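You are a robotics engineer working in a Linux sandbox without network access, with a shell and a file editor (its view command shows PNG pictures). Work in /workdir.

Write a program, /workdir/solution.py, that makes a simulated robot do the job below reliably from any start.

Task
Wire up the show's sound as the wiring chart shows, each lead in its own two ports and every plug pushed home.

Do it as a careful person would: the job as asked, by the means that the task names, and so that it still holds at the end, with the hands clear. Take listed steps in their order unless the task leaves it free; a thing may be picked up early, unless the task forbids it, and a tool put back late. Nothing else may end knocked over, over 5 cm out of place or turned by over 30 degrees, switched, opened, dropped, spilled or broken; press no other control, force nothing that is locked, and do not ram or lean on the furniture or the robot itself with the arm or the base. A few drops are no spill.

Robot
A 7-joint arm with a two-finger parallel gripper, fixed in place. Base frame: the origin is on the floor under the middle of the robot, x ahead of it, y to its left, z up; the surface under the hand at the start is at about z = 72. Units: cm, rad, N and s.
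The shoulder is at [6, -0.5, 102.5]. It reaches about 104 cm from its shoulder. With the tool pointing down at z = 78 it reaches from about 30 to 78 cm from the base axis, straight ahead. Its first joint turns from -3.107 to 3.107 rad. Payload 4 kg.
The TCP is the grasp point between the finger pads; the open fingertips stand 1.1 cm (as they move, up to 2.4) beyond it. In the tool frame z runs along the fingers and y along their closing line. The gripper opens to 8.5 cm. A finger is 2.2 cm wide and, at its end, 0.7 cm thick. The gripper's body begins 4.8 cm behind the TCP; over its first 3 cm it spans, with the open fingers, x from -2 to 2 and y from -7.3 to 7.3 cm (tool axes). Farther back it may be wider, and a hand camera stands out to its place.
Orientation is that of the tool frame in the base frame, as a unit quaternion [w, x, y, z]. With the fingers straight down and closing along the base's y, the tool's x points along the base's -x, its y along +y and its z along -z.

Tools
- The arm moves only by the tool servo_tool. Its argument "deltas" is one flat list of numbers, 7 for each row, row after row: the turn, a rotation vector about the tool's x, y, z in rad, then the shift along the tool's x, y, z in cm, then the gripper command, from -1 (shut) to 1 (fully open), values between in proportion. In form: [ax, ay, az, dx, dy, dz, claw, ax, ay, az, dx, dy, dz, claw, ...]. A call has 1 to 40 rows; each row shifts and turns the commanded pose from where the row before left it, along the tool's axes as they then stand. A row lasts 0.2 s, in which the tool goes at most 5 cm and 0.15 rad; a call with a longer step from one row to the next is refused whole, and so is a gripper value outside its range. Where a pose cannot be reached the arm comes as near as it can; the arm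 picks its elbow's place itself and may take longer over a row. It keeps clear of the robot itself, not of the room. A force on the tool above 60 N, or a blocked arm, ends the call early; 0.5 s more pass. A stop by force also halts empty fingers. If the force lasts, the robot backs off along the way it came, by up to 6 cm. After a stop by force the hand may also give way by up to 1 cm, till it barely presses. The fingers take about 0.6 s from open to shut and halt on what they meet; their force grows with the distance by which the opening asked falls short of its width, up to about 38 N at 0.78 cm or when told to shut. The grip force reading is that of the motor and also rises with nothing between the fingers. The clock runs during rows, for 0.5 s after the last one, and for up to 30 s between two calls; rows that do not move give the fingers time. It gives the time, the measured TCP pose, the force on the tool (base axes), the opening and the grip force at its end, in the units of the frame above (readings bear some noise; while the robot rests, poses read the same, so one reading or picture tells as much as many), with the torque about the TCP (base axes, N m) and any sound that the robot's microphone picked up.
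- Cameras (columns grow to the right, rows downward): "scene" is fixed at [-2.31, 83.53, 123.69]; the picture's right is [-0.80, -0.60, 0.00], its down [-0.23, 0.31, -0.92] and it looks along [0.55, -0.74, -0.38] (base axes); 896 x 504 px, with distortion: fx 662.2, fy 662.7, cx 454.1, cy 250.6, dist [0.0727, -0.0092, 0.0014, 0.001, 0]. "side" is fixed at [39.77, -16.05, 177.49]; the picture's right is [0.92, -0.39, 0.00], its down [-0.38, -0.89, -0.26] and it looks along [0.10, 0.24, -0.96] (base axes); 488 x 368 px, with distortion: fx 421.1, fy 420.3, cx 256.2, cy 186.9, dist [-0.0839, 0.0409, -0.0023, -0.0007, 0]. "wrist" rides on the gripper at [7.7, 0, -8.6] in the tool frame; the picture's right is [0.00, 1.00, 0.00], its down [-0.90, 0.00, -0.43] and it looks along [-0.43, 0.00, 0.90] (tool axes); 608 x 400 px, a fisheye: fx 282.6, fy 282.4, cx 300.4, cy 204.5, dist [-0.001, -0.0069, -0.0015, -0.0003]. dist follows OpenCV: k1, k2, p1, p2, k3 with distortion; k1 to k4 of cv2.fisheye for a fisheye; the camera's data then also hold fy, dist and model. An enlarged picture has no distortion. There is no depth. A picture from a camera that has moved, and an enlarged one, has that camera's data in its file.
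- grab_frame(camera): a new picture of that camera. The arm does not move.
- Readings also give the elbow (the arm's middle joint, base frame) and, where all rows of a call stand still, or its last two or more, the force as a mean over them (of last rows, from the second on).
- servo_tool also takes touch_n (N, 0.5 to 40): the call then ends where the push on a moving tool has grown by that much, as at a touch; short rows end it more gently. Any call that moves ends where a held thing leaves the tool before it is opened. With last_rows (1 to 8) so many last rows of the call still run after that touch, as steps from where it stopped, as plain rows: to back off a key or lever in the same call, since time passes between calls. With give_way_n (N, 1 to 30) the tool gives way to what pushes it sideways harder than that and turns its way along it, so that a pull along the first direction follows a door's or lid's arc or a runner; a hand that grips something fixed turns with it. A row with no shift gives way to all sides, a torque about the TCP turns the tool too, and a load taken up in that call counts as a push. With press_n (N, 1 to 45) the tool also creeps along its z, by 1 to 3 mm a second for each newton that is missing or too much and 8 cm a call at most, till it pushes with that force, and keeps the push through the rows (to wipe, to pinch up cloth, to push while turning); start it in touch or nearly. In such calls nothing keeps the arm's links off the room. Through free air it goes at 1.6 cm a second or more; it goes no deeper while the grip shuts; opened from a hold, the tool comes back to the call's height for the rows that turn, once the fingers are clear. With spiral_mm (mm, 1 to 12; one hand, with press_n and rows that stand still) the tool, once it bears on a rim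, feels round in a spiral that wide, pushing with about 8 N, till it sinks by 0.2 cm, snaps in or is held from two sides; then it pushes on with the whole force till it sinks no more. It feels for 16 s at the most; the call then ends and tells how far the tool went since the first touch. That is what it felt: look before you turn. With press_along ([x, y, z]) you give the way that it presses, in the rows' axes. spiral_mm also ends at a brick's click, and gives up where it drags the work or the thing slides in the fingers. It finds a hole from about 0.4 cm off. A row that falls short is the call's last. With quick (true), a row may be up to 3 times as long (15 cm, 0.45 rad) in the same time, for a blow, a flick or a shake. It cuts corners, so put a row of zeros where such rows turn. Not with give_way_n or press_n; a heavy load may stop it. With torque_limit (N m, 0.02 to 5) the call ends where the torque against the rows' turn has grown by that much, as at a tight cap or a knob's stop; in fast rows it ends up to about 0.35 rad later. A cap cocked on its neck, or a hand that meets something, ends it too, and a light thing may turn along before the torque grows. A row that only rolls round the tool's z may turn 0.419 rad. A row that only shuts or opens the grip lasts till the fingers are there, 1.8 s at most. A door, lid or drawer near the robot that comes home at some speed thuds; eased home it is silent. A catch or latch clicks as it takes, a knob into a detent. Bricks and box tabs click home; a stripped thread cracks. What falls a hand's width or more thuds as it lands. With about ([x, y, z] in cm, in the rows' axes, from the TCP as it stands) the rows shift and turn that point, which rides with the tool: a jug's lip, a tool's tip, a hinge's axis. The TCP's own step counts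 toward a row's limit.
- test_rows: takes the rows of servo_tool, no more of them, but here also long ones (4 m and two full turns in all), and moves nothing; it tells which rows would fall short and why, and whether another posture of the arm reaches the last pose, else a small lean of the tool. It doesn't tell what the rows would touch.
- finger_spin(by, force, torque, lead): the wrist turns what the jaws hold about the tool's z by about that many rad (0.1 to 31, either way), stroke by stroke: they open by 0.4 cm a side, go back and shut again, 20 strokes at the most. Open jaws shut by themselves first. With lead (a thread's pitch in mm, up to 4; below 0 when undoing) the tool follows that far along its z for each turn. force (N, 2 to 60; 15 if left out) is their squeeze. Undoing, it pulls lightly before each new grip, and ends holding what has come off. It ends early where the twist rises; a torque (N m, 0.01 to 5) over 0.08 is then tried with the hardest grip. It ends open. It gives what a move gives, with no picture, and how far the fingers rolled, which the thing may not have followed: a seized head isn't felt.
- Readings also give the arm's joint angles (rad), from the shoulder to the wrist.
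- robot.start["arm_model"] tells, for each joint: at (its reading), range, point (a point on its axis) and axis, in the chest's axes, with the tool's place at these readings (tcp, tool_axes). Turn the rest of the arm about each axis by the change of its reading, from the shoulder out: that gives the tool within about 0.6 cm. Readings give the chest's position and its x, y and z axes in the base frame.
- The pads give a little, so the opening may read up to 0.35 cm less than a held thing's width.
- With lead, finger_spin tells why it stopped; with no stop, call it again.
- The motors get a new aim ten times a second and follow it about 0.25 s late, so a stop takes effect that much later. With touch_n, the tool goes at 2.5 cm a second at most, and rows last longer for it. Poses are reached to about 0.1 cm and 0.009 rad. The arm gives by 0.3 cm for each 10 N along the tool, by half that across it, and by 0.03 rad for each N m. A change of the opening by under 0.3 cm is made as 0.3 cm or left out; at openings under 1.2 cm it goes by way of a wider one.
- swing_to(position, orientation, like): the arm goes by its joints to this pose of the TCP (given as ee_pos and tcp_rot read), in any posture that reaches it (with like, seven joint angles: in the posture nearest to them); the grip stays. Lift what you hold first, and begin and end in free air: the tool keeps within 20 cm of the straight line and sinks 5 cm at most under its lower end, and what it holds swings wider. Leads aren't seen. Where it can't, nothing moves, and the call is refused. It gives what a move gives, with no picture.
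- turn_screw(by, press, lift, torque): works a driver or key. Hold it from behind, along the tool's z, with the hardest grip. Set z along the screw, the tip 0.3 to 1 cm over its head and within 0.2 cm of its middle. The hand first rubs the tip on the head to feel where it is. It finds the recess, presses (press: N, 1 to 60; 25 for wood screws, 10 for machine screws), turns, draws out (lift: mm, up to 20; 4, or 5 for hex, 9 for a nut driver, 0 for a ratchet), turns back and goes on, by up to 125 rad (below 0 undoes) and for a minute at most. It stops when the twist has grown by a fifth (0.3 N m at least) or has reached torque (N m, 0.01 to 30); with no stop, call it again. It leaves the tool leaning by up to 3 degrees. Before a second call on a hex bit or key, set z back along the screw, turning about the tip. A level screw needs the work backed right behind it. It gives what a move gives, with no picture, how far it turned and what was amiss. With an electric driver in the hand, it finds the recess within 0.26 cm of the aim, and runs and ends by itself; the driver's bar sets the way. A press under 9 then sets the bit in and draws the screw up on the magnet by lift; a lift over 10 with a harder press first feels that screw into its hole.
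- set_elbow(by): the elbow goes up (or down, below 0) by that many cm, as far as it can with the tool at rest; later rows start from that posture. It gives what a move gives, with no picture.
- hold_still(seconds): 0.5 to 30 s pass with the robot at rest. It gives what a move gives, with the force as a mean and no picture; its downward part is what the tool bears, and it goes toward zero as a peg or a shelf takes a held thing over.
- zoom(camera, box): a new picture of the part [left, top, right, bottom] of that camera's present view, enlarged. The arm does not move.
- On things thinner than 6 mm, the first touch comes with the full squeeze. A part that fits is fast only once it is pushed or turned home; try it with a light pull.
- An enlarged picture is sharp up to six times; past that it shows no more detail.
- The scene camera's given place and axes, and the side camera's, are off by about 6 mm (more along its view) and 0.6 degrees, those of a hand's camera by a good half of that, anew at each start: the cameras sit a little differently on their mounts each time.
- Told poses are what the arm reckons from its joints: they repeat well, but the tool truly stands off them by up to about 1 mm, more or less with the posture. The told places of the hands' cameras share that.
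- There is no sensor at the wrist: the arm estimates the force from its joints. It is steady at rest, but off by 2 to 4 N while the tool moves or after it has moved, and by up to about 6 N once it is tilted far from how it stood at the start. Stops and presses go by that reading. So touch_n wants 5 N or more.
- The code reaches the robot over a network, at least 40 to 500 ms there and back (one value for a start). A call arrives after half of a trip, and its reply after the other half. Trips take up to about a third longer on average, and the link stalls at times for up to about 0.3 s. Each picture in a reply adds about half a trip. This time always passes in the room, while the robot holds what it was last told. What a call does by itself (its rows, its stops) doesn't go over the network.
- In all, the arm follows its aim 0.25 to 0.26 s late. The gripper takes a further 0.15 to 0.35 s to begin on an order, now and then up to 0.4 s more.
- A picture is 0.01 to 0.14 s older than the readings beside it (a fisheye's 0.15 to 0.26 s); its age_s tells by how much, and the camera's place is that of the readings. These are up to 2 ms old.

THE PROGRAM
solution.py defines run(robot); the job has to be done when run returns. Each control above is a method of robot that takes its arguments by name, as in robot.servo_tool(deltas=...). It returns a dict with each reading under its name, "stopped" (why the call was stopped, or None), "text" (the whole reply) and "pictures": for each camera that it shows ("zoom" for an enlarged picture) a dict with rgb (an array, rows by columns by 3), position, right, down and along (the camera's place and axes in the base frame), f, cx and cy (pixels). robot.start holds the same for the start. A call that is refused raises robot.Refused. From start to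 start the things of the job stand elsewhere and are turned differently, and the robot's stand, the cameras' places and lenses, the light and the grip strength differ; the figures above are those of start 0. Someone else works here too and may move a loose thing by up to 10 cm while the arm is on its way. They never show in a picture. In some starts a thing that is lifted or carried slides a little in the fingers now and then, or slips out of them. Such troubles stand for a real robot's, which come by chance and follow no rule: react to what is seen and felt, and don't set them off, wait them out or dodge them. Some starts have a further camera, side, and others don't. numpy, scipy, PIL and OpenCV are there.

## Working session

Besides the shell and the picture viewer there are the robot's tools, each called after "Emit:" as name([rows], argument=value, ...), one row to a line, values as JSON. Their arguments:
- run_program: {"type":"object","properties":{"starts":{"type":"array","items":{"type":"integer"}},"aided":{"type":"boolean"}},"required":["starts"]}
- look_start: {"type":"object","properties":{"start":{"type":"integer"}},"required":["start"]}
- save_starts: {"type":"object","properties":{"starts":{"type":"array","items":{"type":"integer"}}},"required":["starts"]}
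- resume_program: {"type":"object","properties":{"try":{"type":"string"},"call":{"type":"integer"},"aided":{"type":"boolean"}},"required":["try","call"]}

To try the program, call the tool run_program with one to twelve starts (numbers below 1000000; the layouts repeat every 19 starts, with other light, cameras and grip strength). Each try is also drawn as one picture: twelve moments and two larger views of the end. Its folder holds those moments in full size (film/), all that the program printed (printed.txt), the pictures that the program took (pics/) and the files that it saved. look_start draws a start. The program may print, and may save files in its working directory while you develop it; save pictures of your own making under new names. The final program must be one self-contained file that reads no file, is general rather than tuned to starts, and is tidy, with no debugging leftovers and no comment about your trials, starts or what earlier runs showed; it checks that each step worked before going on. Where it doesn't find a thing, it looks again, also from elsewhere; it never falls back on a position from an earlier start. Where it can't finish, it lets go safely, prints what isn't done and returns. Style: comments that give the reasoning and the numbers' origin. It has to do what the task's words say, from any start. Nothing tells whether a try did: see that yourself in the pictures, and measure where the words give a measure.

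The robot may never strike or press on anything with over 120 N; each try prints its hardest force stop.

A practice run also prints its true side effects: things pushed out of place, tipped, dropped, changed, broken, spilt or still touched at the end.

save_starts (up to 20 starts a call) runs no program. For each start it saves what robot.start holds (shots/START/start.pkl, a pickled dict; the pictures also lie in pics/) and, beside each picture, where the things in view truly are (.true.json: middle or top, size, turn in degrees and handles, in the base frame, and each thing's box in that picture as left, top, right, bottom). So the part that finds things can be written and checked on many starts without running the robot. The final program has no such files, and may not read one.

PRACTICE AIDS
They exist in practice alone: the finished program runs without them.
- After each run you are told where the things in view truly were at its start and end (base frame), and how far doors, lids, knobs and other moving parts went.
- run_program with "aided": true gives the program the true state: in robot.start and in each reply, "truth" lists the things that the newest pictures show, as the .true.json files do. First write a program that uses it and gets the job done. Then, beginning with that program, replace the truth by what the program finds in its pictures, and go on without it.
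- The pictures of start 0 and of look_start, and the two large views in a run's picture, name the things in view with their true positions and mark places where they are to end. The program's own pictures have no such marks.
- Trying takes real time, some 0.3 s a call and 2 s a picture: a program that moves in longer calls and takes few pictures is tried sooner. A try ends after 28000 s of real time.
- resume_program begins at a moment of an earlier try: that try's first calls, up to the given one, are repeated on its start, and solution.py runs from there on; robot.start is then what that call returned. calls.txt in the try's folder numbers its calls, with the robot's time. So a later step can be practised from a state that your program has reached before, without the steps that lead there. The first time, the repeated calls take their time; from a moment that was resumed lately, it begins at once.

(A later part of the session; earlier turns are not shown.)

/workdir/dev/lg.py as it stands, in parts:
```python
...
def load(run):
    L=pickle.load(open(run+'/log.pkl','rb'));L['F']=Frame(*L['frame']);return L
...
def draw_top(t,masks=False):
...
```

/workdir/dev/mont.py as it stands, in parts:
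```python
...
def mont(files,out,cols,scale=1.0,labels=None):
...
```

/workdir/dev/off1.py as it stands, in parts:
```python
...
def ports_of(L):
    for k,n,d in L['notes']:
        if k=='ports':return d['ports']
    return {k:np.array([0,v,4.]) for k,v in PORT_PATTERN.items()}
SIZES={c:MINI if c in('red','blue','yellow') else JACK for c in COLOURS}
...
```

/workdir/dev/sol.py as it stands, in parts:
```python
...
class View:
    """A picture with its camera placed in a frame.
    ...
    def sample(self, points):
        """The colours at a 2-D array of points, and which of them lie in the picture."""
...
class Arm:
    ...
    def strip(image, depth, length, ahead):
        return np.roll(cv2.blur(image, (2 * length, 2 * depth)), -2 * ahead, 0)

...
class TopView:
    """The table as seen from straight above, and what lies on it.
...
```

Emit:
run_program(starts=[0,1,2,3,9,11])

```text
start 0: the program ran to its end; ended at 1081 s after 665 calls; force stops 0; side effects: none; picture: runs/014_start0/film.png
truly, at the start (base frame, cm): red lead middle [52.7, 39.7, 72.3]; red plug middle [48.4, 24.9, 72.6], turned 58.0 degrees; red plug middle [51.7, 25.0, 72.6], turned 168.0 degrees; blue lead middle [41.6, 34.3, 72.3]; blue plug middle [39.7, 19.3, 72.6], turned 171.0 degrees; blue plug middle [43.5, 19.2, 72.6], turned 133.0 degrees; yellow lead middle [57.7, 33.3, 72.4]; yellow plug middle [57.9, 18.3, 72.6], turned -177.0 degrees; yellow plug middle [61.4, 18.7, 72.6], turned -165.0 degrees; white lead middle [38.4, -9.6, 72.3]; white plug middle [39.9, 6.6, 72.7], turned -7.0 degrees; white plug middle [43.5, 5.2, 72.7], turned 30.0 degrees; green lead middle [59.2, -16.8, 72.3]; green plug middle [58.2, -1.0, 72.7], turned 160.0 degrees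; green plug middle [62.0, -1.2, 72.7], turned 3.0 degrees; orange lead middle [45.3, -11.7, 72.3]
truly, at the end (base frame, cm): red lead middle [52.2, 31.3, 74.9]; red plug middle [62.3, 16.9, 76.0], turned 89.0 degrees; red plug middle [62.3, 45.5, 76.0], turned 88.0 degrees; blue lead middle [48.7, 25.4, 74.3]; blue plug middle [62.3, 12.5, 76.0], turned -91.0 degrees; blue plug middle [62.3, 37.5, 76.0], turned -91.0 degrees; yellow lead middle [47.2, 36.4, 73.8]; yellow plug middle [62.3, 29.5, 76.0], turned -96.0 degrees; yellow plug middle [46.5, 31.0, 72.7], turned -18.0 degrees; white lead middle [48.0, -2.7, 74.0]; white plug middle [63.1, 6.5, 76.0], turned -90.0 degrees; white plug middle [63.1, -10.8, 76.0], turned -90.0 degrees; green lead middle [49.5, -6.7, 74.3]; green plug middle [63.1, -15.6, 76.0], turned 89.0 degrees; green plug middle [63.1, 2.1, 76.0], turned -90.0 degrees; orange lead middle [48.5, -15.9, 72.9]
10 24

start 1: the program ran to its end; ended at 1252 s after 740 calls; force stops 0; side effects: none; picture: runs/014_start1/film.png
truly, at the start (base frame, cm): red lead middle [45.2, 68.8, 72.5]; red plug middle [37.6, 55.4, 72.6], turned -108.0 degrees; red plug middle [39.4, 55.7, 72.6], turned -140.0 degrees; blue lead middle [28.6, 58.6, 72.2]; blue plug middle [34.4, 44.7, 72.6], turned -150.0 degrees; blue plug middle [37.7, 46.6, 72.6], turned -150.0 degrees; yellow lead middle [42.7, 60.3, 72.3]; yellow plug middle [47.4, 45.9, 72.6], turned 30.0 degrees; yellow plug middle [50.7, 47.4, 72.6], turned 179.0 degrees; white lead middle [34.5, 18.8, 72.3]; white plug middle [29.9, 34.0, 72.7], turned 173.0 degrees; white plug middle [33.6, 34.6, 72.7], turned 16.0 degrees; green lead middle [45.7, 12.6, 72.4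]; green plug middle [48.5, 28.4, 72.7], turned 172.0 degrees; green plug middle [51.9, 26.8, 72.7], turned 166.0 degrees; orange lead middle [44.0, 19.0, 72.3]
truly, at the end (base frame, cm): red lead middle [41.1, 61.1, 74.4]; red plug middle [52.3, 46.9, 76.0], turned -88.0 degrees; red plug middle [52.3, 75.5, 76.0], turned 89.0 degrees; blue lead middle [39.1, 53.0, 75.0]; blue plug middle [51.9, 42.5, 76.0], turned -95.0 degrees; blue plug middle [52.2, 67.5, 76.0], turned -90.0 degrees; yellow lead middle [39.6, 59.6, 73.4]; yellow plug middle [51.8, 59.4, 75.9], turned -101.0 degrees; yellow plug middle [52.3, 51.3, 76.0], turned 93.0 degrees; white lead middle [28.6, 25.3, 72.2]; white plug middle [43.1, 18.9, 72.7], turned 79.0 degrees; white plug middle [41.7, 35.0, 72.7], turned -51.0 degrees; green lead middle [41.7, 8.3, 72.4]; green plug middle [43.2, 15.4, 72.7], turned 117.0 degrees; green plug middle [49.3, 25.7, 72.7], turned 165.0 degrees; orange lead middle [43.3, 15.1, 73.7]
8 24

start 2: the program ran to its end; ended at 650 s after 467 calls; force stops 0; side effects: none; picture: runs/014_start2/film.png
truly, at the start (base frame, cm): red lead middle [63.2, -41.0, 72.3]; red plug middle [48.5, -37.2, 72.6], turned 45.0 degrees; red plug middle [48.1, -41.0, 72.6], turned 64.0 degrees; blue lead middle [58.8, -28.2, 72.3]; blue plug middle [43.7, -29.6, 72.6], turned 100.0 degrees; blue plug middle [44.5, -33.3, 72.6], turned 101.0 degrees; yellow lead middle [65.9, -50.4, 72.3]; yellow plug middle [51.8, -46.4, 72.6], turned -105.0 degrees; yellow plug middle [50.6, -49.9, 72.6], turned 59.0 degrees; white lead middle [12.5, -25.8, 71.4]; white plug middle [28.1, -29.0, 72.7], turned -111.0 degrees; white plug middle [26.7, -32.6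, 72.7], turned -111.0 degrees; green lead middle [24.3, -50.5, 72.3]; green plug middle [38.5, -47.4, 72.7], turned 110.0 degrees; green plug middle [40.2, -50.8, 72.7], turned -60.0 degrees; orange lead middle [10.3, -46.0, 72.3]
truly, at the end (base frame, cm): red lead middle [61.3, -39.4, 73.9]; red plug middle [46.9, -52.3, 76.0], turned 179.0 degrees; red plug middle [75.5, -52.3, 76.0], turned 180.0 degrees; blue lead middle [55.2, -38.8, 73.9]; blue plug middle [42.5, -52.3, 76.0], turned 180.0 degrees; blue plug middle [67.5, -52.3, 76.0], turned 179.0 degrees; yellow lead middle [58.5, -38.9, 73.8]; yellow plug middle [59.5, -52.3, 76.0], turned 178.0 degrees; yellow plug middle [51.3, -52.3, 76.0], turned 179.0 degrees; white lead middle [27.5, -39.3, 74.1]; white plug middle [19.2, -53.1, 76.0], turned -180.0 degrees; white plug middle [36.5, -53.1, 76.0], turned -179.0 degrees; green lead middle [21.4, -40.9, 73.9]; green plug middle [14.4, -53.1, 76.0], turned -1.0 degrees; green plug middle [32.1, -53.1, 76.0], turned -1.0 degrees; orange lead middle [16.1, -46.9, 74.4]
12 14

start 3: the program ran to its end; ended at 960 s after 686 calls; force stops 0; side effects: sd white lead a on the floor; sd white lead b on the floor; picture: runs/014_start3/film.png
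truly, at the start (base frame, cm): red lead middle [65.5, -29.2, 72.4]; red plug middle [50.5, -26.7, 72.6], turned 96.0 degrees; red plug middle [51.2, -31.9, 72.6], turned -80.0 degrees; blue lead middle [60.5, -27.1, 72.4]; blue plug middle [46.9, -20.3, 72.6], turned -116.0 degrees; blue plug middle [46.1, -23.8, 72.6], turned -110.0 degrees; yellow lead middle [67.8, -40.9, 72.3]; yellow plug middle [53.6, -37.8, 72.6], turned -104.0 degrees; yellow plug middle [52.4, -41.4, 72.6], turned 61.0 degrees; white lead middle [7.0, -19.9, 72.4]; white plug middle [23.3, -19.6, 72.7], turned -164.0 degrees; white plug middle [22.2, -23.0, 72.7], turned 113.0 degrees; green lead middle [18.3, -38.1, 72.3]; green plug middle [34.2, -37.9, 72.7], turned 67.0 degrees; green plug middle [33.8, -41.7, 72.7], turned -90.0 degrees; orange lead middle [17.3, -20.8, 72.3]
truly, at the end (base frame, cm): red lead middle [52.2, -27.7, 73.9]; red plug middle [46.9, -42.3, 76.0], turned -2.0 degrees; red plug middle [62.0, -32.9, 72.9], turned -179.0 degrees; blue lead middle [55.4, -29.9, 74.2]; blue plug middle [67.5, -41.8, 76.0], turned 174.0 degrees; blue plug middle [42.5, -41.9, 75.9], turned 163.0 degrees; yellow lead middle [55.0, -30.2, 74.6]; yellow plug middle [59.5, -42.2, 76.0], turned 3.0 degrees; yellow plug middle [49.7, -38.6, 72.6], turned -85.0 degrees; white lead middle [35.2, -13.0, 0.5]; white plug middle [21.7, -14.7, 3.6], turned -42.0 degrees; white plug middle [23.4, -22.4, 0.7], turned 108.0 degrees; green lead middle [24.8, -33.0, 78.1]; green plug middle [14.4, -43.0, 76.0], turned -174.0 degrees; green plug middle [32.1, -43.1, 76.0], turned 0.0 degrees; orange lead middle [11.2, -27.0, 73.3]
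9 24

start 9: the program ran to its end; ended at 1240 s after 768 calls; force stops 0; side effects: none; picture: runs/014_start9/film.png
truly, at the start (base frame, cm): red lead middle [53.9, 41.6, 72.3]; red plug middle [48.5, 27.4, 72.6], turned 114.0 degrees; red plug middle [52.2, 26.5, 72.6], turned 145.0 degrees; blue lead middle [45.8, 46.2, 72.3]; blue plug middle [39.8, 32.4, 72.6], turned 155.0 degrees; blue plug middle [43.4, 31.3, 72.6], turned 117.0 degrees; yellow lead middle [60.8, 41.2, 72.3]; yellow plug middle [56.8, 27.4, 72.6], turned -20.0 degrees; yellow plug middle [60.2, 25.9, 72.6], turned 145.0 degrees; white lead middle [38.1, 0.8, 72.3]; white plug middle [38.5, 16.7, 72.7], turned 1.0 degrees; white plug middle [42.2, 16.2, 72.7], turned -2.0 degrees; green lead middle [59.4, 0.2, 72.5]; green plug middle [57.8, 16.2, 72.7], turned -176.0 degrees; green plug middle [62.4, 15.7, 72.7], turned 177.0 degrees; orange lead middle [56.7, -3.0, 72.4]
truly, at the end (base frame, cm): red lead middle [52.8, 43.5, 75.1]; red plug middle [62.3, 26.9, 76.0], turned -87.0 degrees; red plug middle [61.7, 55.4, 76.0], turned -88.0 degrees; blue lead middle [48.8, 35.5, 73.8]; blue plug middle [62.3, 22.5, 75.9], turned -110.0 degrees; blue plug middle [62.3, 47.5, 76.0], turned -94.0 degrees; yellow lead middle [49.3, 40.3, 73.7]; yellow plug middle [62.3, 39.5, 76.0], turned 92.0 degrees; yellow plug middle [61.9, 31.3, 76.0], turned 94.0 degrees; white lead middle [44.3, 11.4, 73.9]; white plug middle [63.1, 16.5, 76.0], turned -90.0 degrees; white plug middle [53.0, -2.8, 72.7], turned -124.0 degrees; green lead middle [54.2, -9.8, 72.4]; green plug middle [46.6, 3.8, 72.7], turned 177.0 degrees; green plug middle [59.6, 7.2, 72.7], turned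 -9.0 degrees; orange lead middle [51.3, -11.5, 72.5]
7 24

start 11: the program ran to its end; ended at 993 s after 741 calls; force stops 1, the hardest at 65 N; side effects: none; picture: runs/014_start11/film.png
truly, at the start (base frame, cm): red lead middle [21.7, 38.8, 72.4]; red plug middle [32.4, 28.1, 72.6], turned -157.0 degrees; red plug middle [35.3, 32.1, 72.6], turned -115.0 degrees; blue lead middle [32.2, 35.7, 72.3]; blue plug middle [38.6, 22.7, 72.6], turned -142.0 degrees; blue plug middle [42.5, 23.9, 72.6], turned 56.0 degrees; yellow lead middle [28.8, 49.2, 72.3]; yellow plug middle [36.8, 36.9, 72.6], turned 33.0 degrees; yellow plug middle [40.0, 38.8, 72.6], turned -150.0 degrees; white lead middle [50.5, 4.3, 72.4]; white plug middle [37.1, 12.9, 72.7], turned -128.0 degrees; white plug middle [39.5, 15.7, 72.7], turned -135.0 degrees; green lead middle [70.4, 8.7, 72.3]; green plug middle [57.4, 16.8, 72.7], turned -125.0 degrees; green plug middle [59.1, 20.2, 72.7], turned 67.0 degrees; orange lead middle [61.7, -2.3, 72.3]
truly, at the end (base frame, cm): red lead middle [28.3, 36.9, 74.0]; red plug middle [25.7, 54.7, 76.0], turned 139.0 degrees; red plug middle [46.2, 34.7, 76.0], turned -50.0 degrees; blue lead middle [32.3, 31.9, 74.0]; blue plug middle [31.4, 49.0, 76.0], turned 172.0 degrees; blue plug middle [49.4, 31.7, 76.0], turned 141.0 degrees; yellow lead middle [25.4, 44.3, 73.0]; yellow plug middle [37.0, 43.4, 76.0], turned 138.0 degrees; yellow plug middle [38.5, 37.7, 72.6], turned 44.0 degrees; white lead middle [48.2, 7.6, 73.4]; white plug middle [54.1, 27.9, 76.0], turned -46.0 degrees; white plug middle [59.5, 9.5, 74.1], turned 157.0 degrees; green lead middle [67.2, -4.0, 72.3]; green plug middle [57.8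, 8.1, 72.7], turned -145.0 degrees; green plug middle [60.0, 9.4, 72.8], turned -67.0 degrees; orange lead middle [54.1, -0.8, 72.6]
6 24
```

```bash
cd /workdir; cat > dev/sum.sh <<'E'
#!/bin/bash
# sum.sh RUNDIR : decisions with call numbers
awk '/^  #/{split($1,a,"#"); n=a[2]; next} !/^(SCAN|costs|frame|counts)/{print "#" n, $0}' $1/debug.txt | sed -E 's/\[ +/[/g; s/ +\]/]/g; s/  +/ /g' | cut -c1-${2:-150}
E
chmod +x dev/sum.sh; for i in 0 1; do echo == $i; dev/sum.sh runs/014_start$i; done
```

```text
== 0
#45 GRASP green RECORDER B [-5.25 -11.52] [-5.26 -11.97 0.6] [86.67 14. -9.] 2.4 cost 0.47
#56 FRONT [0.25 -0.06 -0.38] [0.25 -0.06 -0.38] True
#76 SHIFT rake green [-1.8 -12.62] 76.4 [-1.94 -13.2 0.69] [-103.6 0. 28.] behind 0.6 cost 1.74
#98 SHIFT rake green [-2.24 -13.32] 74.6 [-2.39 -13.9 0.69] [-105.4 0. 28.] behind 0.6 cost 2.38
#124 SHIFT cord green [-2.78 -13.73] 75.21 [-5.85 -28.26 0.08] [83.21 0. -5.] behind 14.9 cost 2.94
#124 GOAL [-10.35 -28.26 1.] 83.21 plug to [-8.59 -13.47 1.]
#146 GRASP green MIXER B [-3.7 -33.64] [-4.07 -33.4 0.67] [-39.56 18. 9.] 2.4 cost 1.28
#158 FRONT [0.37 -0.04 -0.69] [0.37 -0.04 -0.69] True
#181 GRASP yellow STOVE OUT [-5.61 8.97] [-5.62 9.42 0.49] [-87.42 14. 6.] 2.2 cost 0.4
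#192 FRONT [0.33 -0.06 -0.59] [0.33 -0.06 -0.59] True
#212 SHIFT rake yellow [-2.14 8.97] -79.76 [-2.16 8.96 0.64] [-79.76 0. 28.] behind 0.0 cost 1.08
#237 SHIFT rake yellow [-2.23 9.09] -78.84 [-2.37 9.68 0.64] [-78.84 0. 28.] behind 0.6 cost 2.41
#262 SHIFT rake yellow [-2.61 9.18] -80.1 [-2.59 9.18 0.57] [-80.1 0. 25.] behind 0.0 cost 3.36
#288 SHIFT cord yellow [-3.08 9.25] -79.72 [-5.6 23.4 0.08] [86.28 0. -5.] behind 14.4 cost 3.03
#288 GOAL [-7.1 24.9 1.] 86.28 plug to [-8.03 10.53 1.]
#310 GRASP orange SPEAKER IN [-14.58 -7.23] [-14.66 -7.47 0.3] [72.34 14. 0.] 2.4 cost 0.25
#322 FRONT [0.3 -0.04 -0.07] [0.3 -0.04 -0.07] True
#341 TROUBLE the orange plug is not where it was seen
#359 TROUBLE the orange plug is not where it was seen
#376 TROUBLE the orange plug is not where it was seen
#393 TROUBLE the orange plug is not where it was seen
#411 TROUBLE the orange plug is not where it was seen
#429 SHIFT cord red [-14.93 15.83] -100.41 [-13.76 23.13 0.21] [81.59 -7. -5.] behind 7.4 cost 2.43
#429 GOAL [-10.76 18.63 1.] 101.59 plug to [-9.28 11.38 1.]
#451 GRASP red HOST OUT [-12.6 11.66] [-12.62 12.11 0.58] [-86.21 14. 9.] 2.2 cost 0.55
#462 FRONT [0.15 -0.08 -0.42] [0.15 -0.08 -0.42] True
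#485 GRASP red MIXER IN 2 [-11.03 13.71] [-11.07 14.16 0.3] [-84.72 14. 0.] 2.2 cost 0.01
#496 FRONT [0.37 -0.06 -0.28] [0.37 -0.06 -0.28] True
#516 SHIFT cord yellow [-1.25 23.21] 29.12 [-19.81 26.22 0.21] [-35.88 -7. -5.] behind 23.4 cost 4.21
#516 GOAL [-15.31 24.72 1.] -75.88 plug to [-9.6 2.02 1.]
#537 GRASP blue GUEST OUT [-20.07 10.] [-20.1 10.44 0.3] [-85.29 14. 0.] 2.2 cost 0.03
#548 FRONT [0.29 -0.07 -0.41] [0.29 -0.07 -0.41] True
#572 GRASP blue MIXER IN 3 [-23.66 12.35] [-23.79 12.78 0.3] [-73.75 14. 0.] 2.2 cost 0.0
#584 FRONT [0.24 -0.07 -0.32] [0.24 -0.07 -0.32] True
#607 GRASP white RECORDER A [-20.46 -5.21] [-20.58 -5.64 0.3] [73.83 14. 0.] 2.4 cost 0.0
#619 FRONT [0.28 -0.06 -0.33] [0.28 -0.06 -0.33] True
#639 GRASP white MIXER A [-24.11 -3.77] [-24.24 -4.2 0.3] [73.31 14. 0.] 2.4 cost 0.03
#650 FRONT [0.29 -0.07 -0.36] [0.29 -0.07 -0.36] True
== 1
#45 GRASP green RECORDER B [-5.08 -12.24] [-5.12 -12.68 0.6] [82.12 14. -9.] 2.4 cost 0.47
#56 FRONT [-0.99 -0.05 -0.09] [-0.99 -0.05 -0.09] False
#58 TROUBLE the pin did not find the hole
#72 GRASP green RECORDER B [-11.67 -24.24] [-12.11 -24.36 0.3] [15.32 14. 0.] 2.4 cost 0.07
#83 FRONT [-1.26 0.02 -0.36] [-1.26 0.02 -0.36] False
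#85 TROUBLE the pin did not find the hole
#102 GRASP green RECORDER B [-11.55 -24.71] [-11.98 -24.84 0.3] [16.03 14. 0.] 2.4 cost 1.35
#113 FRONT [-1.29 -0.02 -0.43] [-1.29 -0.02 -0.43] False
#115 TROUBLE the pin did not find the hole
#132 SHIFT rake green [-1.91 -14.3] 71.66 [-1.94 -14.28 0.77] [71.66 5. -28.] behind 0.0 cost 1.6
#155 SHIFT cord green [-11.32 -24.2] 24.0 [-17.55 -28.07 -0.05] [50. 0. 0.] behind 7.4 cost 1.54
#155 GOAL [-16.05 -29.57 1.] -50.0 plug to [-11.29 -35.24 1.]
#179 GRASP green RECORDER B [-9.45 -28.69] [-9.89 -28.58 0.6] [-17.12 14. -9.] 2.4 cost 0.47
#191 FRONT [-1.28 0. -0.48] [-1.28 0. -0.48] False
#193 TROUBLE the pin did not find the hole
#211 GRASP yellow STOVE OUT [-6.26 6.47] [-6.44 6.88 0.3] [-66.94 14. 0.] 2.2 cost 0.02
#223 FRONT [-0.49 0.04 -0.27] [-0.11 0.09 -0.59] False
#242 SHIFT rake yellow [-2.92 8.18] -64.49 [-2.91 8.18 0.57] [115.51 0. -25.] behind 0.0 cost 0.87
#267 GRASP yellow MIXER IN 1 [-3.82 8.29] [-3.99 8.7 0.58] [-59.6 14. 9.] 2.2 cost 1.09
#279 FRONT [-0.32 -0.01 -0.16] [0.23 -0.05 -0.32] True
#298 GRASP orange SPEAKER IN [-10.57 -5.75] [-10.56 -6.2 0.3] [91.84 14. 0.] 2.0 cost 0.48
#310 FRONT [-0.35 -0.02 -0.05] [0.23 -0.03 -0.22] True
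#335 GRASP orange MIXER MON [-12.57 -11.15] [-12.55 -11.6 0.3] [92.28 14. 0.] 2.4 cost 0.0
#347 FRONT [-0.43 -0.04 -0.02] [0.15 -0.02 -0.07] True
#367 GRASP blue GUEST OUT [-15.91 7.1] [-16.13 7.49 0.3] [-59.84 14. 0.] 2.2 cost 0.03
#379 FRONT [-0.11 -0.01 0.01] [-0.11 -0.01 0.01] True
#397 GRASP blue MIXER IN 3 [-19.23 5.18] [-19.46 5.56 0.3] [-58.85 14. 0.] 2.2 cost 0.04
#409 FRONT [-0.43 -0.03 -0.15] [-0.2 -0.01 -0.36] False
#429 SHIFT cord red [-19.24 19.13] -130.49 [-14.06 25.08 0.21] [47.51 7. -5.] behind 7.9 cost 6.44
#429 GOAL [-17.06 19.08 1.] 127.51 plug to [-12.25 12.82 1.]
#451 GRASP red HOST OUT [-11.54 13.71] [-11.88 14. 0.3] [-39.52 14. 0.] 2.2 cost 0.0
#462 FRONT [-0.03 -0.02 0.05] [-0.03 -0.02 0.05] True
#480 GRASP red MIXER IN 2 [-22.12 20.14] [-22.11 20.59 0.58] [-90.62 14. 9.] 2.2 cost 1.31
#492 FRONT [-0.37 -0.08 -0.05] [0.17 -0. -0.21] True
#513 GRASP white RECORDER A [-23.47 -6.64] [-23.4 -7.09 0.3] [99.9 14. 0.] 2.4 cost 0.0
#526 FRONT [-0.92 -0.04 -0.05] [-0.92 -0.04 -0.05] False
#528 TROUBLE the pin did not find the hole
#547 GRASP white MIXER A [-19.79 -6.04] [-19.71 -6.49 0.3] [99.67 14. 0.] 2.4 cost 0.0
#559 FRONT [-0.99 -0.06 0.03] [-0.99 -0.06 0.03] False
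#561 TROUBLE the pin did not find the hole
#576 GRASP white MIXER A [-10.98 -2.63] [-11.38 -2.84 0.3] [27.82 14. 0.] 2.4 cost 0.0
#588 FRONT [-1.15 -0.04 0.] [-1.15 -0.04 0.] False
#590 TROUBLE the pin did not find the hole
#604 GRASP white RECORDER A [-10.59 -19.22] [-10.91 -18.9 0.6] [-46.62 14. -9.] 2.4 cost 0.5
#615 FRONT [-1.11 -0.05 -0.07] [-1.11 -0.05 -0.07] False
#617 TROUBLE the pin did not find the hole
#632 GRASP white MIXER A [-12.22 -5.3] [-12.59 -5.57 0.3] [35.85 14. 0.] 2.4 cost 0.0
#643 FRONT [-1.05 -0.01 -0.03] [-1.05 -0.01 -0.03] False
#645 TROUBLE the pin did not find the hole
#661 GRASP white RECORDER A [-11.94 -21.97] [-12.2 -21.6 0.6] [-56.94 14. -9.] 2.4 cost 0.62
#672 FRONT [-1.04 -0.02 -0.05] [-1.04 -0.02 -0.05] False
#674 TROUBLE the pin did not find the hole
#693 GRASP green RECORDER B [-10.28 -29.33] [-10.73 -29.27 0.4] [-9.63 14. -3.] 2.4 cost 1.17
#704 FRONT [-1.26 -0.04 -0.14] [-1.26 -0.04 -0.14] False
#706 TROUBLE the pin did not find the hole
#722 SHIFT rake green [-2.76 -15.03] 76.12 [-2.72 -15.04 0.62] [76.12 0. -25.] behind 0.0 cost 1.83
```

```bash
cd /workdir; for i in 2 3 9 11; do echo == $i; dev/sum.sh runs/014_start$i 135 | sed -E 's/^#[0-9]+ FRONT/   F/' | awk '/^   F/{printf "%s", $0; next} {printf "\n%s", $0}' | sed -E 's/(GRASP [a-z]+ [A-Z0-9 ]+ \[[^]]*\]) \[[^]]*\]/\1/'; echo; done
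```

```text
== 2

#52 GRASP green RECORDER B [-5.54 -1.86] [115.49 10. -12.] 2.4 cost 0.95   F [0.04 0.09 -0.39] [0.04 0.09 -0.39] True
#81 SHIFT rake green [-3.39 -4.74] 103.0 [-3.33 -4.72 0.54] [103. 0. -22.] behind 0.0 cost 0.77
#101 GRASP green MIXER B [-6.98 -6.05] [114.32 14. -6.] 2.4 cost 0.32   F [0.01 0.07 -0.36] [0.01 0.07 -0.36] True
#136 GRASP yellow STOVE OUT [-7.04 12.56] [-109.31 10. 3.] 2.2 cost 1.07   F [0.3 0.13 -0.41] [0.3 0.13 -0.41] True
#165 SHIFT rake yellow [-3.75 11.51] -81.09 [-3.69 11.52 0.43] [98.91 0. -19.] behind 0.0 cost 0.66
#189 GRASP yellow MIXER IN 1 [-7.24 11.26] [-89.73 10. 0.] 2.2 cost 0.39   F [0.28 0.07 -0.28] [0.28 0.07 -0.28] True
#220 GRASP orange SPEAKER IN [-10.73 -14.6] [109.27 14. 0.] 2.4 cost 0.0   F [0.23 0.11 -0.16] [0.23 0.11 -0.16] True
#249 GRASP orange MIXER MON [-18.48 -10.2] [113.06 14. 9.] 2.4 cost 0.57   F [0.02 0.11 -0.53] [0.02 0.11 -0.53] True
#282 GRASP red HOST OUT [-12.47 8.81] [-97.48 14. 0.] 2.2 cost 0.38   F [0.37 0.42 -0.53] [0.37 0.42 -0.53] True
#313 GRASP red MIXER IN 2 [-17.28 24.6] [-58.91 14. 9.] 2.2 cost 0.6   F [0.18 0.04 -0.46] [0.18 0.04 -0.46] True
#343 GRASP blue GUEST OUT [-20.18 5.26] [-76.94 14. 0.] 2.2 cost 0.12   F [0.37 0.25 -0.52] [0.37 0.25 -0.52] True
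#375 GRASP blue MIXER IN 3 [-24.46 5.73] [-66.68 14. 0.] 2.2 cost 0.07   F [0.37 0.04 -0.5] [0.37 0.04 -0.5] True
#405 GRASP white MIXER A [-21.33 -13.64] [70.17 14. 0.] 2.4 cost 0.02   F [0.02 0.08 -0.18] [0.02 0.08 -0.18] True
#440 GRASP white RECORDER A [-27.28 7.97] [85.45 14. 0.] 2.4 cost 0.0   F [0.08 0.1 -0.36] [0.08 0.1 -0.36] True
== 3

#53 GRASP green RECORDER B [-5.62 -6.18] [83.5 14. -6.] 2.4 cost 0.31   F [-0.98 -0.08 0.02] [-0.98 -0.08 0.02] False
#66 TROUBLE the pin did not find the hole
#81 GRASP yellow STOVE OUT [-5.65 14.29] [-100.62 14. 9.] 2.2 cost 1.81   F [-0.45 -0.08 -0.02] [0.62 -0.01 -0.37] True
#114 SHIFT rake yellow [-2.15 13.3] -79.72 [-2.18 13.3 0.64] [100.28 0. -28.] behind 0.0 cost 1.07
#139 SHIFT cord yellow [-2.5 13.27] -79.87 [-6.41 23.3 -0.05] [-54.88 0. 0.] behind 10.9 cost 2.1
#139 GOAL [-13.91 23.3 1.] -54.88 plug to [-7.64 14.39 1.]
#161 SHIFT cord yellow [-0.62 23.93] 15.21 [-19.43 23.03 -0.05] [-22.79 0. 0.] behind 19.9 cost 2.82
#161 GOAL [-19.43 21.53 1.] -62.79 plug to [-10.33 3.83 1.]
#187 SHIFT cord yellow [-1.48 22.91] 41.58 [-8.46 17.41 -0.05] [32.58 0. 0.] behind 8.9 cost 1.69
#187 GOAL [-11.46 17.41 1.] 72.58 plug to [-8.8 25.9 1.]
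#211 GRASP yellow MIXER IN 1 [-7.88 25.38] [71.17 14. 0.] 2.2 cost 0.0   F [-0.79 -0.1 0.46] [-0.75 -0.07 0.46] False
#247 GRASP green RECORDER B [-13.08 -15.06] [75.14 14. 0.] 2.4 cost 0.08   F [-0.02 -0.13 -0.01] [-0.02 -0.13 -0.01] True
#280 GRASP green MIXER B [-3.83 -12.32] [77.29 14. -12.] 2.0 cost 1.44   F [-0.47 -0.07 -0.12] [0.12 -0.08 -0.3] True
#313 GRASP red HOST OUT [-11.78 11.62] [-76.08 14. 0.] 2.2 cost 0.17   F [0.84 -0.25 0.03] [0.84 -0.02 -0.09] False
#346 GRASP red MIXER IN 2 [-16.63 13.81] [-102.7 14. -9.] 2.2 cost 1.29   F [-0.6 -0.18 -0.] [0.21 -0.01 -0.23] True
#377 TROUBLE the orange plug is not where it was seen
#389 TROUBLE the orange plug is not where it was seen
#407 TROUBLE the orange plug is not where it was seen
#423 TROUBLE the orange plug is not where it was seen
#440 TROUBLE the orange plug is not where it was seen
#458 TROUBLE the orange plug is not where it was seen
#475 GRASP blue GUEST OUT [-22.73 8.82] [-98.83 14. 0.] 2.2 cost 1.24   F [-0.61 -0.07 0.04] [-0. 0.03 -0.49] False
#507 GRASP blue MIXER IN 3 [-19.01 9.32] [-107.83 14. -3.] 2.2 cost 1.14   F [-0.63 -0.02 -0.06] [-0.3 -0.08 -0.33] False
#538 GRASP white MIXER A [-20.44 -18.21] [86.75 14. 12.] 2.0 cost 1.65   F [-1.14 -0.01 -0.1] [-1.14 -0.01 -0.1] False
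#552 TROUBLE the pin did not find the hole
#571 GRASP white RECORDER A [-11.43 -2.79] [19.11 14. -3.] 2.4 cost 0.25   F [-1.02 -0.12 -0.12] [-1.02 -0.12 -0.12] False
#584 TROUBLE the pin did not find the hole
#603 SHIFT cord orange [-19.83 -7.6] 35.69 [-27.65 -14.42 0.08] [45.69 -7. 0.] behind 10.4 cost 2.38
#603 GOAL [-21.65 -11.42 1.] 45.69 plug to [-14.39 -3.97 1.]
#625 GRASP orange SPEAKER IN [-14.97 -3.57] [44.33 14. 0.] 2.4 cost 0.0   F [-0.75 -0.02 -0.1] [0.23 -0.02 -0.12] True
#661 GRASP orange MIXER MON [-19.04 -6.65] [93.64 14. 0.] 2.4 cost 0.01   F [-1.11 -0.06 -0.02] [-1.11 -0.06 -0.02] False
#675 TROUBLE the pin did not find the hole
== 9

#47 GRASP green RECORDER B [-5.57 -4.36] [94.12 14. -9.] 2.4 cost 0.49   F [-1.21 0.02 -0.11] [-1.21 0.02 -0.11] False
#61 TROUBLE the pin did not find the hole
#77 GRASP green RECORDER B [-11.23 -24.1] [18.5 14. 0.] 2.4 cost 0.0   F [-1.11 0.06 0.01] [-1.11 0.06 0.01] False
#90 TROUBLE the pin did not find the hole
#109 GRASP green RECORDER B [-11.47 -24.34] [22.62 14. 0.] 2.4 cost 1.3   F [-1.2 0.03 -0.01] [-1.2 0.03 -0.01] False
#122 TROUBLE the pin did not find the hole
#139 GRASP green RECORDER B [-14.94 -17.75] [65.07 14. 0.] 2.4 cost 0.0   F [-1.17 0.03 -0.07] [-1.17 0.03 -0.07] False
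#153 TROUBLE the pin did not find the hole
#171 GRASP green RECORDER B [-11.23 -24.38] [20.15 14. 0.] 2.4 cost 2.69   F [-1.15 0.04 -0.01] [-1.15 0.04 -0.01] False
#184 TROUBLE the pin did not find the hole
#203 GRASP green RECORDER B [-14.89 -17.97] [63.21 14. 0.] 2.4 cost 1.39   F [-1.14 0.04 -0.04] [-1.14 0.04 -0.04] False
#216 TROUBLE the pin did not find the hole
#231 GRASP yellow STOVE OUT [-6.72 8.03] [-113.58 10. 6.] 2.2 cost 0.91   F [-0.42 0.02 -0.17] [0.75 -0. -0.38] True
#263 SHIFT rake yellow [-3.41 7.14] -91.26 [-3.35 7.14 0.43] [88.74 0. -19.] behind 0.0 cost 0.66
#284 GRASP yellow MIXER IN 1 [-4.63 7.91] [-83.66 14. 9.] 2.2 cost 1.15   F [-0.62 0.02 -0.28] [0.67 -0.03 -0.8] False
#317 GRASP red HOST OUT [-11.31 7.13] [-103.8 14. 0.] 2.2 cost 0.21   F [-0.64 -0.01 -0.12] [0.78 0.2 -0.82] False
#354 GRASP red MIXER IN 2 [-14.43 18.91] [-105.77 14. 0.] 2.2 cost 0.46   F [-0.65 -0.02 0.05] [0.7 0.02 -0.36] True
#386 GRASP orange SPEAKER IN [-15.24 -10.4] [114.75 14. 0.] 2.4 cost 0.0   F [-1.29 0.05 -0.09] [-1.29 0.05 -0.09] False
#399 TROUBLE the pin did not find the hole
#416 GRASP orange MIXER MON [-11.57 -8.91] [101.51 14. 0.] 2.4 cost 0.0   F [-1.24 0.08 0.06] [-1.24 0.08 0.06] False
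#429 TROUBLE the pin did not find the hole
#446 GRASP orange SPEAKER IN [-12.41 -33.35] [54.92 14. 0.] 2.4 cost 0.0   F [-1.18 0.05 -0.01] [-1.18 0.05 -0.01] False
#459 TROUBLE the pin did not find the hole
#476 GRASP orange MIXER MON [-11.55 -11.01] [69.33 14. 0.] 2.4 cost 0.43   F [-1.27 0.03 0.04] [-1.27 0.03 0.04] False
#489 TROUBLE the pin did not find the hole
#503 GRASP orange SPEAKER IN [-11.34 -35.31] [18.13 14. 0.] 2.4 cost 0.5   F [-1.12 0.07 -0.45] [-1.12 0.07 -0.45] False
#516 TROUBLE the pin did not find the hole
#532 GRASP orange MIXER MON [-11.59 -11.85] [63.85 14. 0.] 2.4 cost 1.12   F [-1.39 0.01 0.01] [-1.39 0.01 0.01] False
#545 TROUBLE the pin did not find the hole
#559 GRASP blue GUEST OUT [-20.1 11.93] [-106.58 14. 0.] 2.2 cost 0.46   F [-0.56 -0.01 -0.05] [0.65 0.02 -0.56] True
#591 GRASP blue MIXER IN 3 [-22.15 16.22] [-94.25 14. 0.] 2.2 cost 0.31   F [-0.41 0.03 -0.27] [0.73 -0.01 -0.64] True
#623 GRASP white RECORDER A [-21.48 -4.37] [80.79 14. 0.] 2.4 cost 0.0   F [-1.2 0.03 -0.] [-1.2 0.03 -0.] False
#637 TROUBLE the pin did not find the hole
#651 GRASP white RECORDER A [-11.8 -19.62] [9.25 14. 0.] 2.4 cost 0.0   F [-1.45 0.03 -0.02] [-1.45 0.03 -0.02] False
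#664 TROUBLE the pin did not find the hole
#679 GRASP white MIXER A [-26.51 -3.66] [72.92 14. 0.] 2.4 cost 0.08   F [-0.62 0.01 0.] [0.18 -0. -0.27] True
#710 GRASP white RECORDER A [-11.7 -22.79] [-26.75 14. -6.] 2.4 cost 2.13   F [-1.15 0.03 -0.14] [-1.15 0.03 -0.14] False
#723 TROUBLE the pin did not find the hole
#743 GRASP white RECORDER A [-11.38 -21.94] [-22.17 14. 0.] 2.4 cost 1.92   F [-2.2 0.03 0.23] [-2.2 0.03 0.23] False
#756 TROUBLE the pin did not find the hole
== 11

#49 GRASP green RECORDER B [-5.75 -14.42] [108.56 10. -12.] 2.4 cost 1.16   F [-1.11 -0.01 -0.01] [-1.11 -0.01 -0.01] False
#62 TROUBLE the pin did not find the hole
#77 GRASP yellow STOVE OUT [-6.32 15.54] [-104.67 14. 9.] 2.2 cost 0.49   F [-0.5 -0. 0.02] [-0.35 -0.03 -0.41] False
#110 SHIFT rake yellow [-2.68 14.5] -94.29 [-2.66 14.5 0.57] [85.71 0. -25.] behind 0.0 cost 0.87
#135 SHIFT rake yellow [-2.69 14.61] -91.11 [-2.68 14.61 0.57] [88.89 0. -25.] behind 0.0 cost 2.32
#155 SHIFT rake yellow [-2.78 14.76] -90.21 [-2.74 15.36 0.5] [-90.21 0. 22.] behind 0.6 cost 3.29
#178 SHIFT cord yellow [-2.97 14.73] -91.42 [-6.62 19.71 -0.05] [-16.42 0. 0.] behind 7.4 cost 1.63
#178 GOAL [-21.62 19.71 1.] -76.42 plug to [-19.88 12.52 1.]
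#202 SHIFT rake yellow [-2.92 14.77] -90.15 [-2.89 14.17 0.5] [-90.15 0. 22.] behind -0.6 cost 4.52
#225 SHIFT rake green [-2.84 -14.65] 80.25 [-2.8 -14.65 0.62] [-99.75 0. 25.] behind 0.0 cost 0.87
#248 SHIFT rake green [-3.43 -14.93] 80.83 [-3.45 -15.54 0.46] [80.83 0. -19.] behind 0.6 cost 1.92
#273 GRASP green MIXER B [-7.47 -15.03] [91.6 14. 0.] 2.4 cost 0.57   F [-1.26 -0.08 0.06] [-1.26 -0.08 0.06] False
#287 TROUBLE the pin did not find the hole
#305 GRASP green MIXER B [-11.57 -8.5] [67.79 14. 0.] 2.4 cost 0.0   F [-2.32 -0.07 0.37] [-2.32 -0.07 0.37] False
#319 TROUBLE the pin did not find the hole
#340 GRASP green RECORDER B [-12.63 -8.3] [71.56 14. 0.] 2.4 cost 0.96   F [-2.34 -0.02 0.37] [-2.34 -0.02 0.37] False
#353 TROUBLE the pin did not find the hole
#372 GRASP red HOST OUT [-15.62 12.47] [-84.51 14. 6.] 2.2 cost 0.44   F [-0.29 -0.05 -0.28] [-0.19 -0.03 -0.4] False
#406 GRASP red MIXER IN 2 [-12.14 17.31] [-66.26 14. -9.] 2.2 cost 0.56   F [-0.02 -0.05 -0.13] [-0.02 -0.05 -0.13] True
#436 GRASP blue GUEST OUT [-15.11 4.3] [-93.48 14. 0.] 2.2 cost 0.0   F [-0.33 -0.01 -0.23] [-0.21 0.02 -0.41] False
#471 GRASP blue MIXER IN 3 [-11.73 9.75] [-90.91 14. 6.] 2.2 cost 0.41   F [-0.04 -0.07 0.02] [0.16 -0.06 -0.29] True
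#504 SHIFT cord orange [-14.13 -15.12] 67.19 [-19.82 -34.64 -0.05] [-101.81 0. 0.] behind 20.4 cost 2.84
#504 GOAL [-18.32 -28.64 1.] -101.81 plug to [-14.14 -8.67 1.]
#526 GRASP orange SPEAKER IN [-8.07 -11.43] [57.13 14. 0.] 2.4 cost 0.0   F [-1.2 -0.07 -0.19] [-1.2 -0.07 -0.19] False
#539 TROUBLE the pin did not find the hole
#558 GRASP orange MIXER MON [-15.23 -13.94] [56.42 14. 0.] 2.4 cost 0.0   F [-1.13 -0.05 0.] [-1.13 -0.05 0.] False
#571 TROUBLE the pin did not find the hole
#590 GRASP orange MIXER MON [-10.79 -11.15] [48.13 14. 0.] 2.4 cost 0.22   F [-1.14 -0.06 -0.05] [-1.14 -0.06 -0.05] False
#603 TROUBLE the pin did not find the hole
#617 GRASP orange SPEAKER IN [-11.55 -37.52] [-51.97 14. -9.] 2.4 cost 0.47   F [-1.26 -0.08 -0.06] [-1.26 -0.08 -0.06] False
#630 TROUBLE the pin did not find the hole
#649 GRASP orange MIXER MON [-12.15 -14.03] [38.87 14. 0.] 2.4 cost 0.01   F [-1.18 -0.02 0.02] [-1.18 -0.02 0.02] False
#663 TROUBLE the pin did not find the hole
#679 GRASP white RECORDER A [-19.78 -3.13] [82.17 14. 0.] 2.0 cost 0.4   F [-1.11 -0.04 -0.01] [-1.11 -0.04 -0.01] False
#692 TROUBLE the pin did not find the hole
#713 GRASP white MIXER A [-23.32 -3.62] [69.71 14. 0.] 2.4 cost 0.0   F [-0.13 -0.07 -0.08] [-0.13 -0.07 -0.08] True
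```

View /workdir/runs/014_start2/film.png

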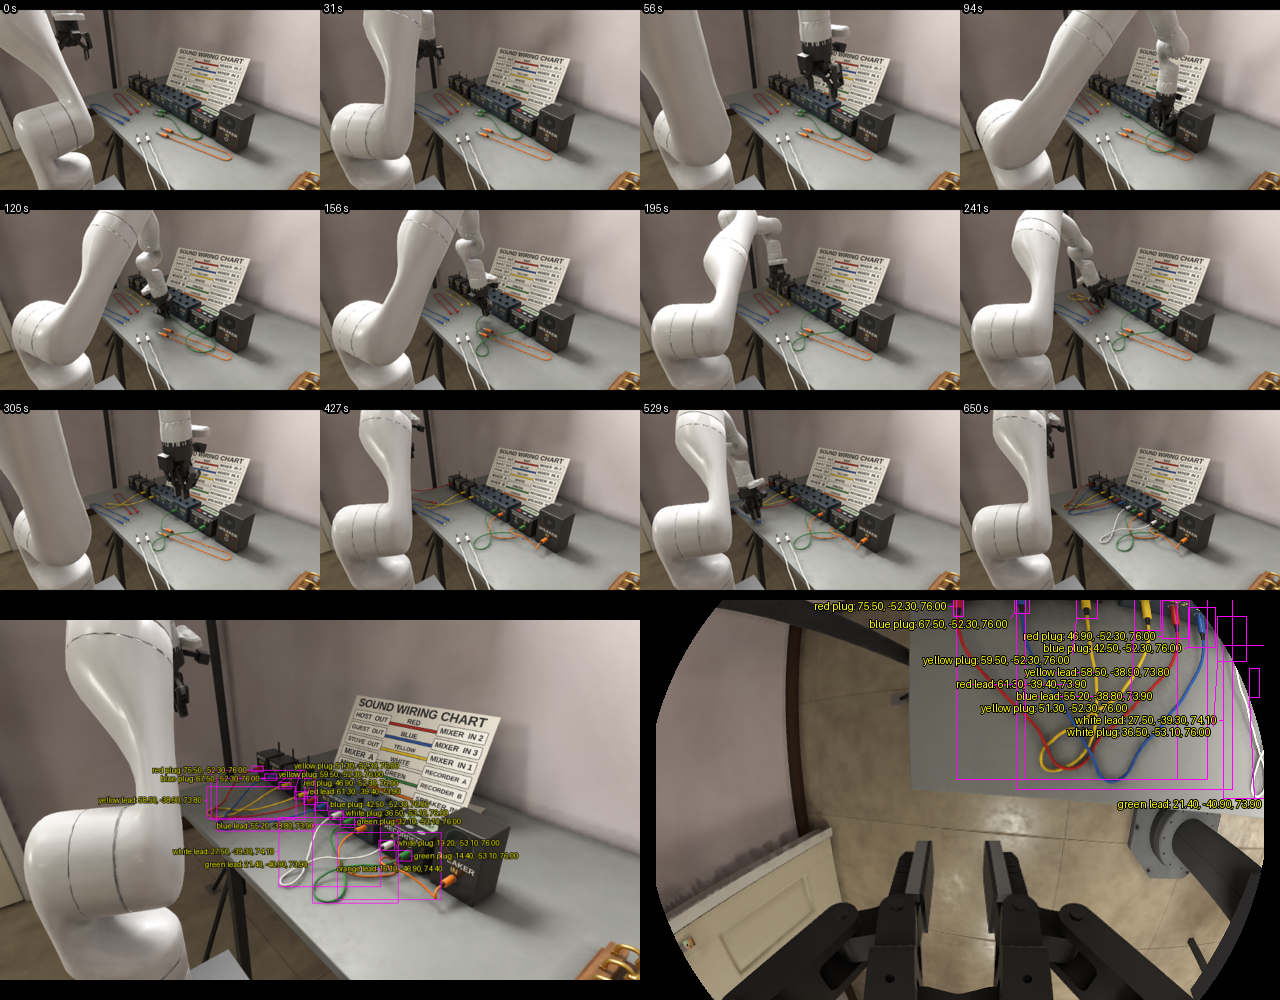

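```bash
cd /workdir; cat >> dev/off1.py <<'E'
def tops(L):
    "list of (call number, tiles, plugged)"
    return [(n,[(View(p,L['F'],L['mount']),lo,hi) for _,p,lo,hi in k['tiles']],k['plugged']) for kd,n,k in L['notes'] if kd=='top']
def build(L,t):
    ports=ports_of(L);top=TopView(t[1],SIZES,[ports[n] for n in t[2]])
    rgb=np.zeros(top.points.shape,np.float32);best=np.full(top.seen.shape,np.inf);y=top.points[...,1]
    for v,lo,hi in t[1]:
        c,s=v.sample(top.points);o=np.where(s,abs(y-(lo[1]+hi[1])/2),np.inf);rgb[o<best]=c[o<best];best=np.minimum(best,o)
    top.rgb=rgb;return top
def top_at(L,n,wide=None):
    ts=[t for t in tops(L) if t[0]<=n and (wide is None or (len(t[1])>1)==wide)]
    return build(L,ts[-1])
E
cat > dev/strip.py <<'E'
from off1 import *
# strip.py RUN scale cols n1 n2 ...  : wide scans at or before these calls ('c' suffix: close look, 'm': masks)
L=load(sys.argv[1]);ims=[]
for a in sys.argv[4:]:
    t=top_at(L,int(a.rstrip('cm')),'c' not in a);im=draw_top(t,'m' in a)
    ims.append(im if 'c' not in a else cv2.resize(im,None,fx=2,fy=2))
mont(ims,'dev/m1.png',int(sys.argv[3]),float(sys.argv[2]),sys.argv[4:])
E
grep -A8 SCAN runs/014_start0/debug.txt | grep -E "SCAN|TROUB" | sed -n 9,11p; grep -n "stopped" runs/014_start11/debug.txt | grep -v "it sank" | cut -c1-330; python3 dev/strip.py runs/014_start3 0.5 2 377 377c 475 507 538 571 603 625
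```

```text
SCAN r(-14.9 15.7 -100 1.00) r(-12.9 16.3 -92 0.94) b(-23.8 10.0 -90 0.97) b(-20.1 10.0 -91 0.97) y(-2.7 9.3 -80 0.89) w(-24.0 -3.9 79 1.00) w(-20.4 -5.3 76 0.99) o(-14.6 -7.2 72 0.98) o(-10.7 -7.9 66 0.77)
SCAN r(-15.0 15.8 -101 0.99) r(-13.0 16.3 -91 0.96) b(-20.0 10.0 -90 0.97) b(-23.8 10.0 -89 0.97) y(-3.1 9.4 -78 0.87) w(-24.0 -4.0 78 0.86) w(-20.4 -5.3 75 0.86) o(-14.6 -7.2 72 0.99) o(-10.7 -7.9 66 0.77)
SCAN r(-14.9 15.8 -99 1.00) r(-13.1 15.7 -97 0.96) b(-23.9 10.0 -88 0.96) b(-20.0 9.9 -89 0.97) w(-24.0 -4.0 79 0.94) w(-20.4 -5.2 75 0.92) o(-14.6 -7.2 72 0.98) o(-10.7 -7.9 66 0.78)
160:  #185 servo t=242/393 [-6.18 20.    1.99] [-31.   1.   2.] F[  7.   4. -11.] o=0.23 q=[ 0.9  0.8 -0.   1.8  0.   0.6 -0.7]  stops so far: 1, the hardest at 65 N | stopped in row 9: the force on the tool passed its limit at 65 N (the readings are from after the stop); the commanded pose is now the measured one
```

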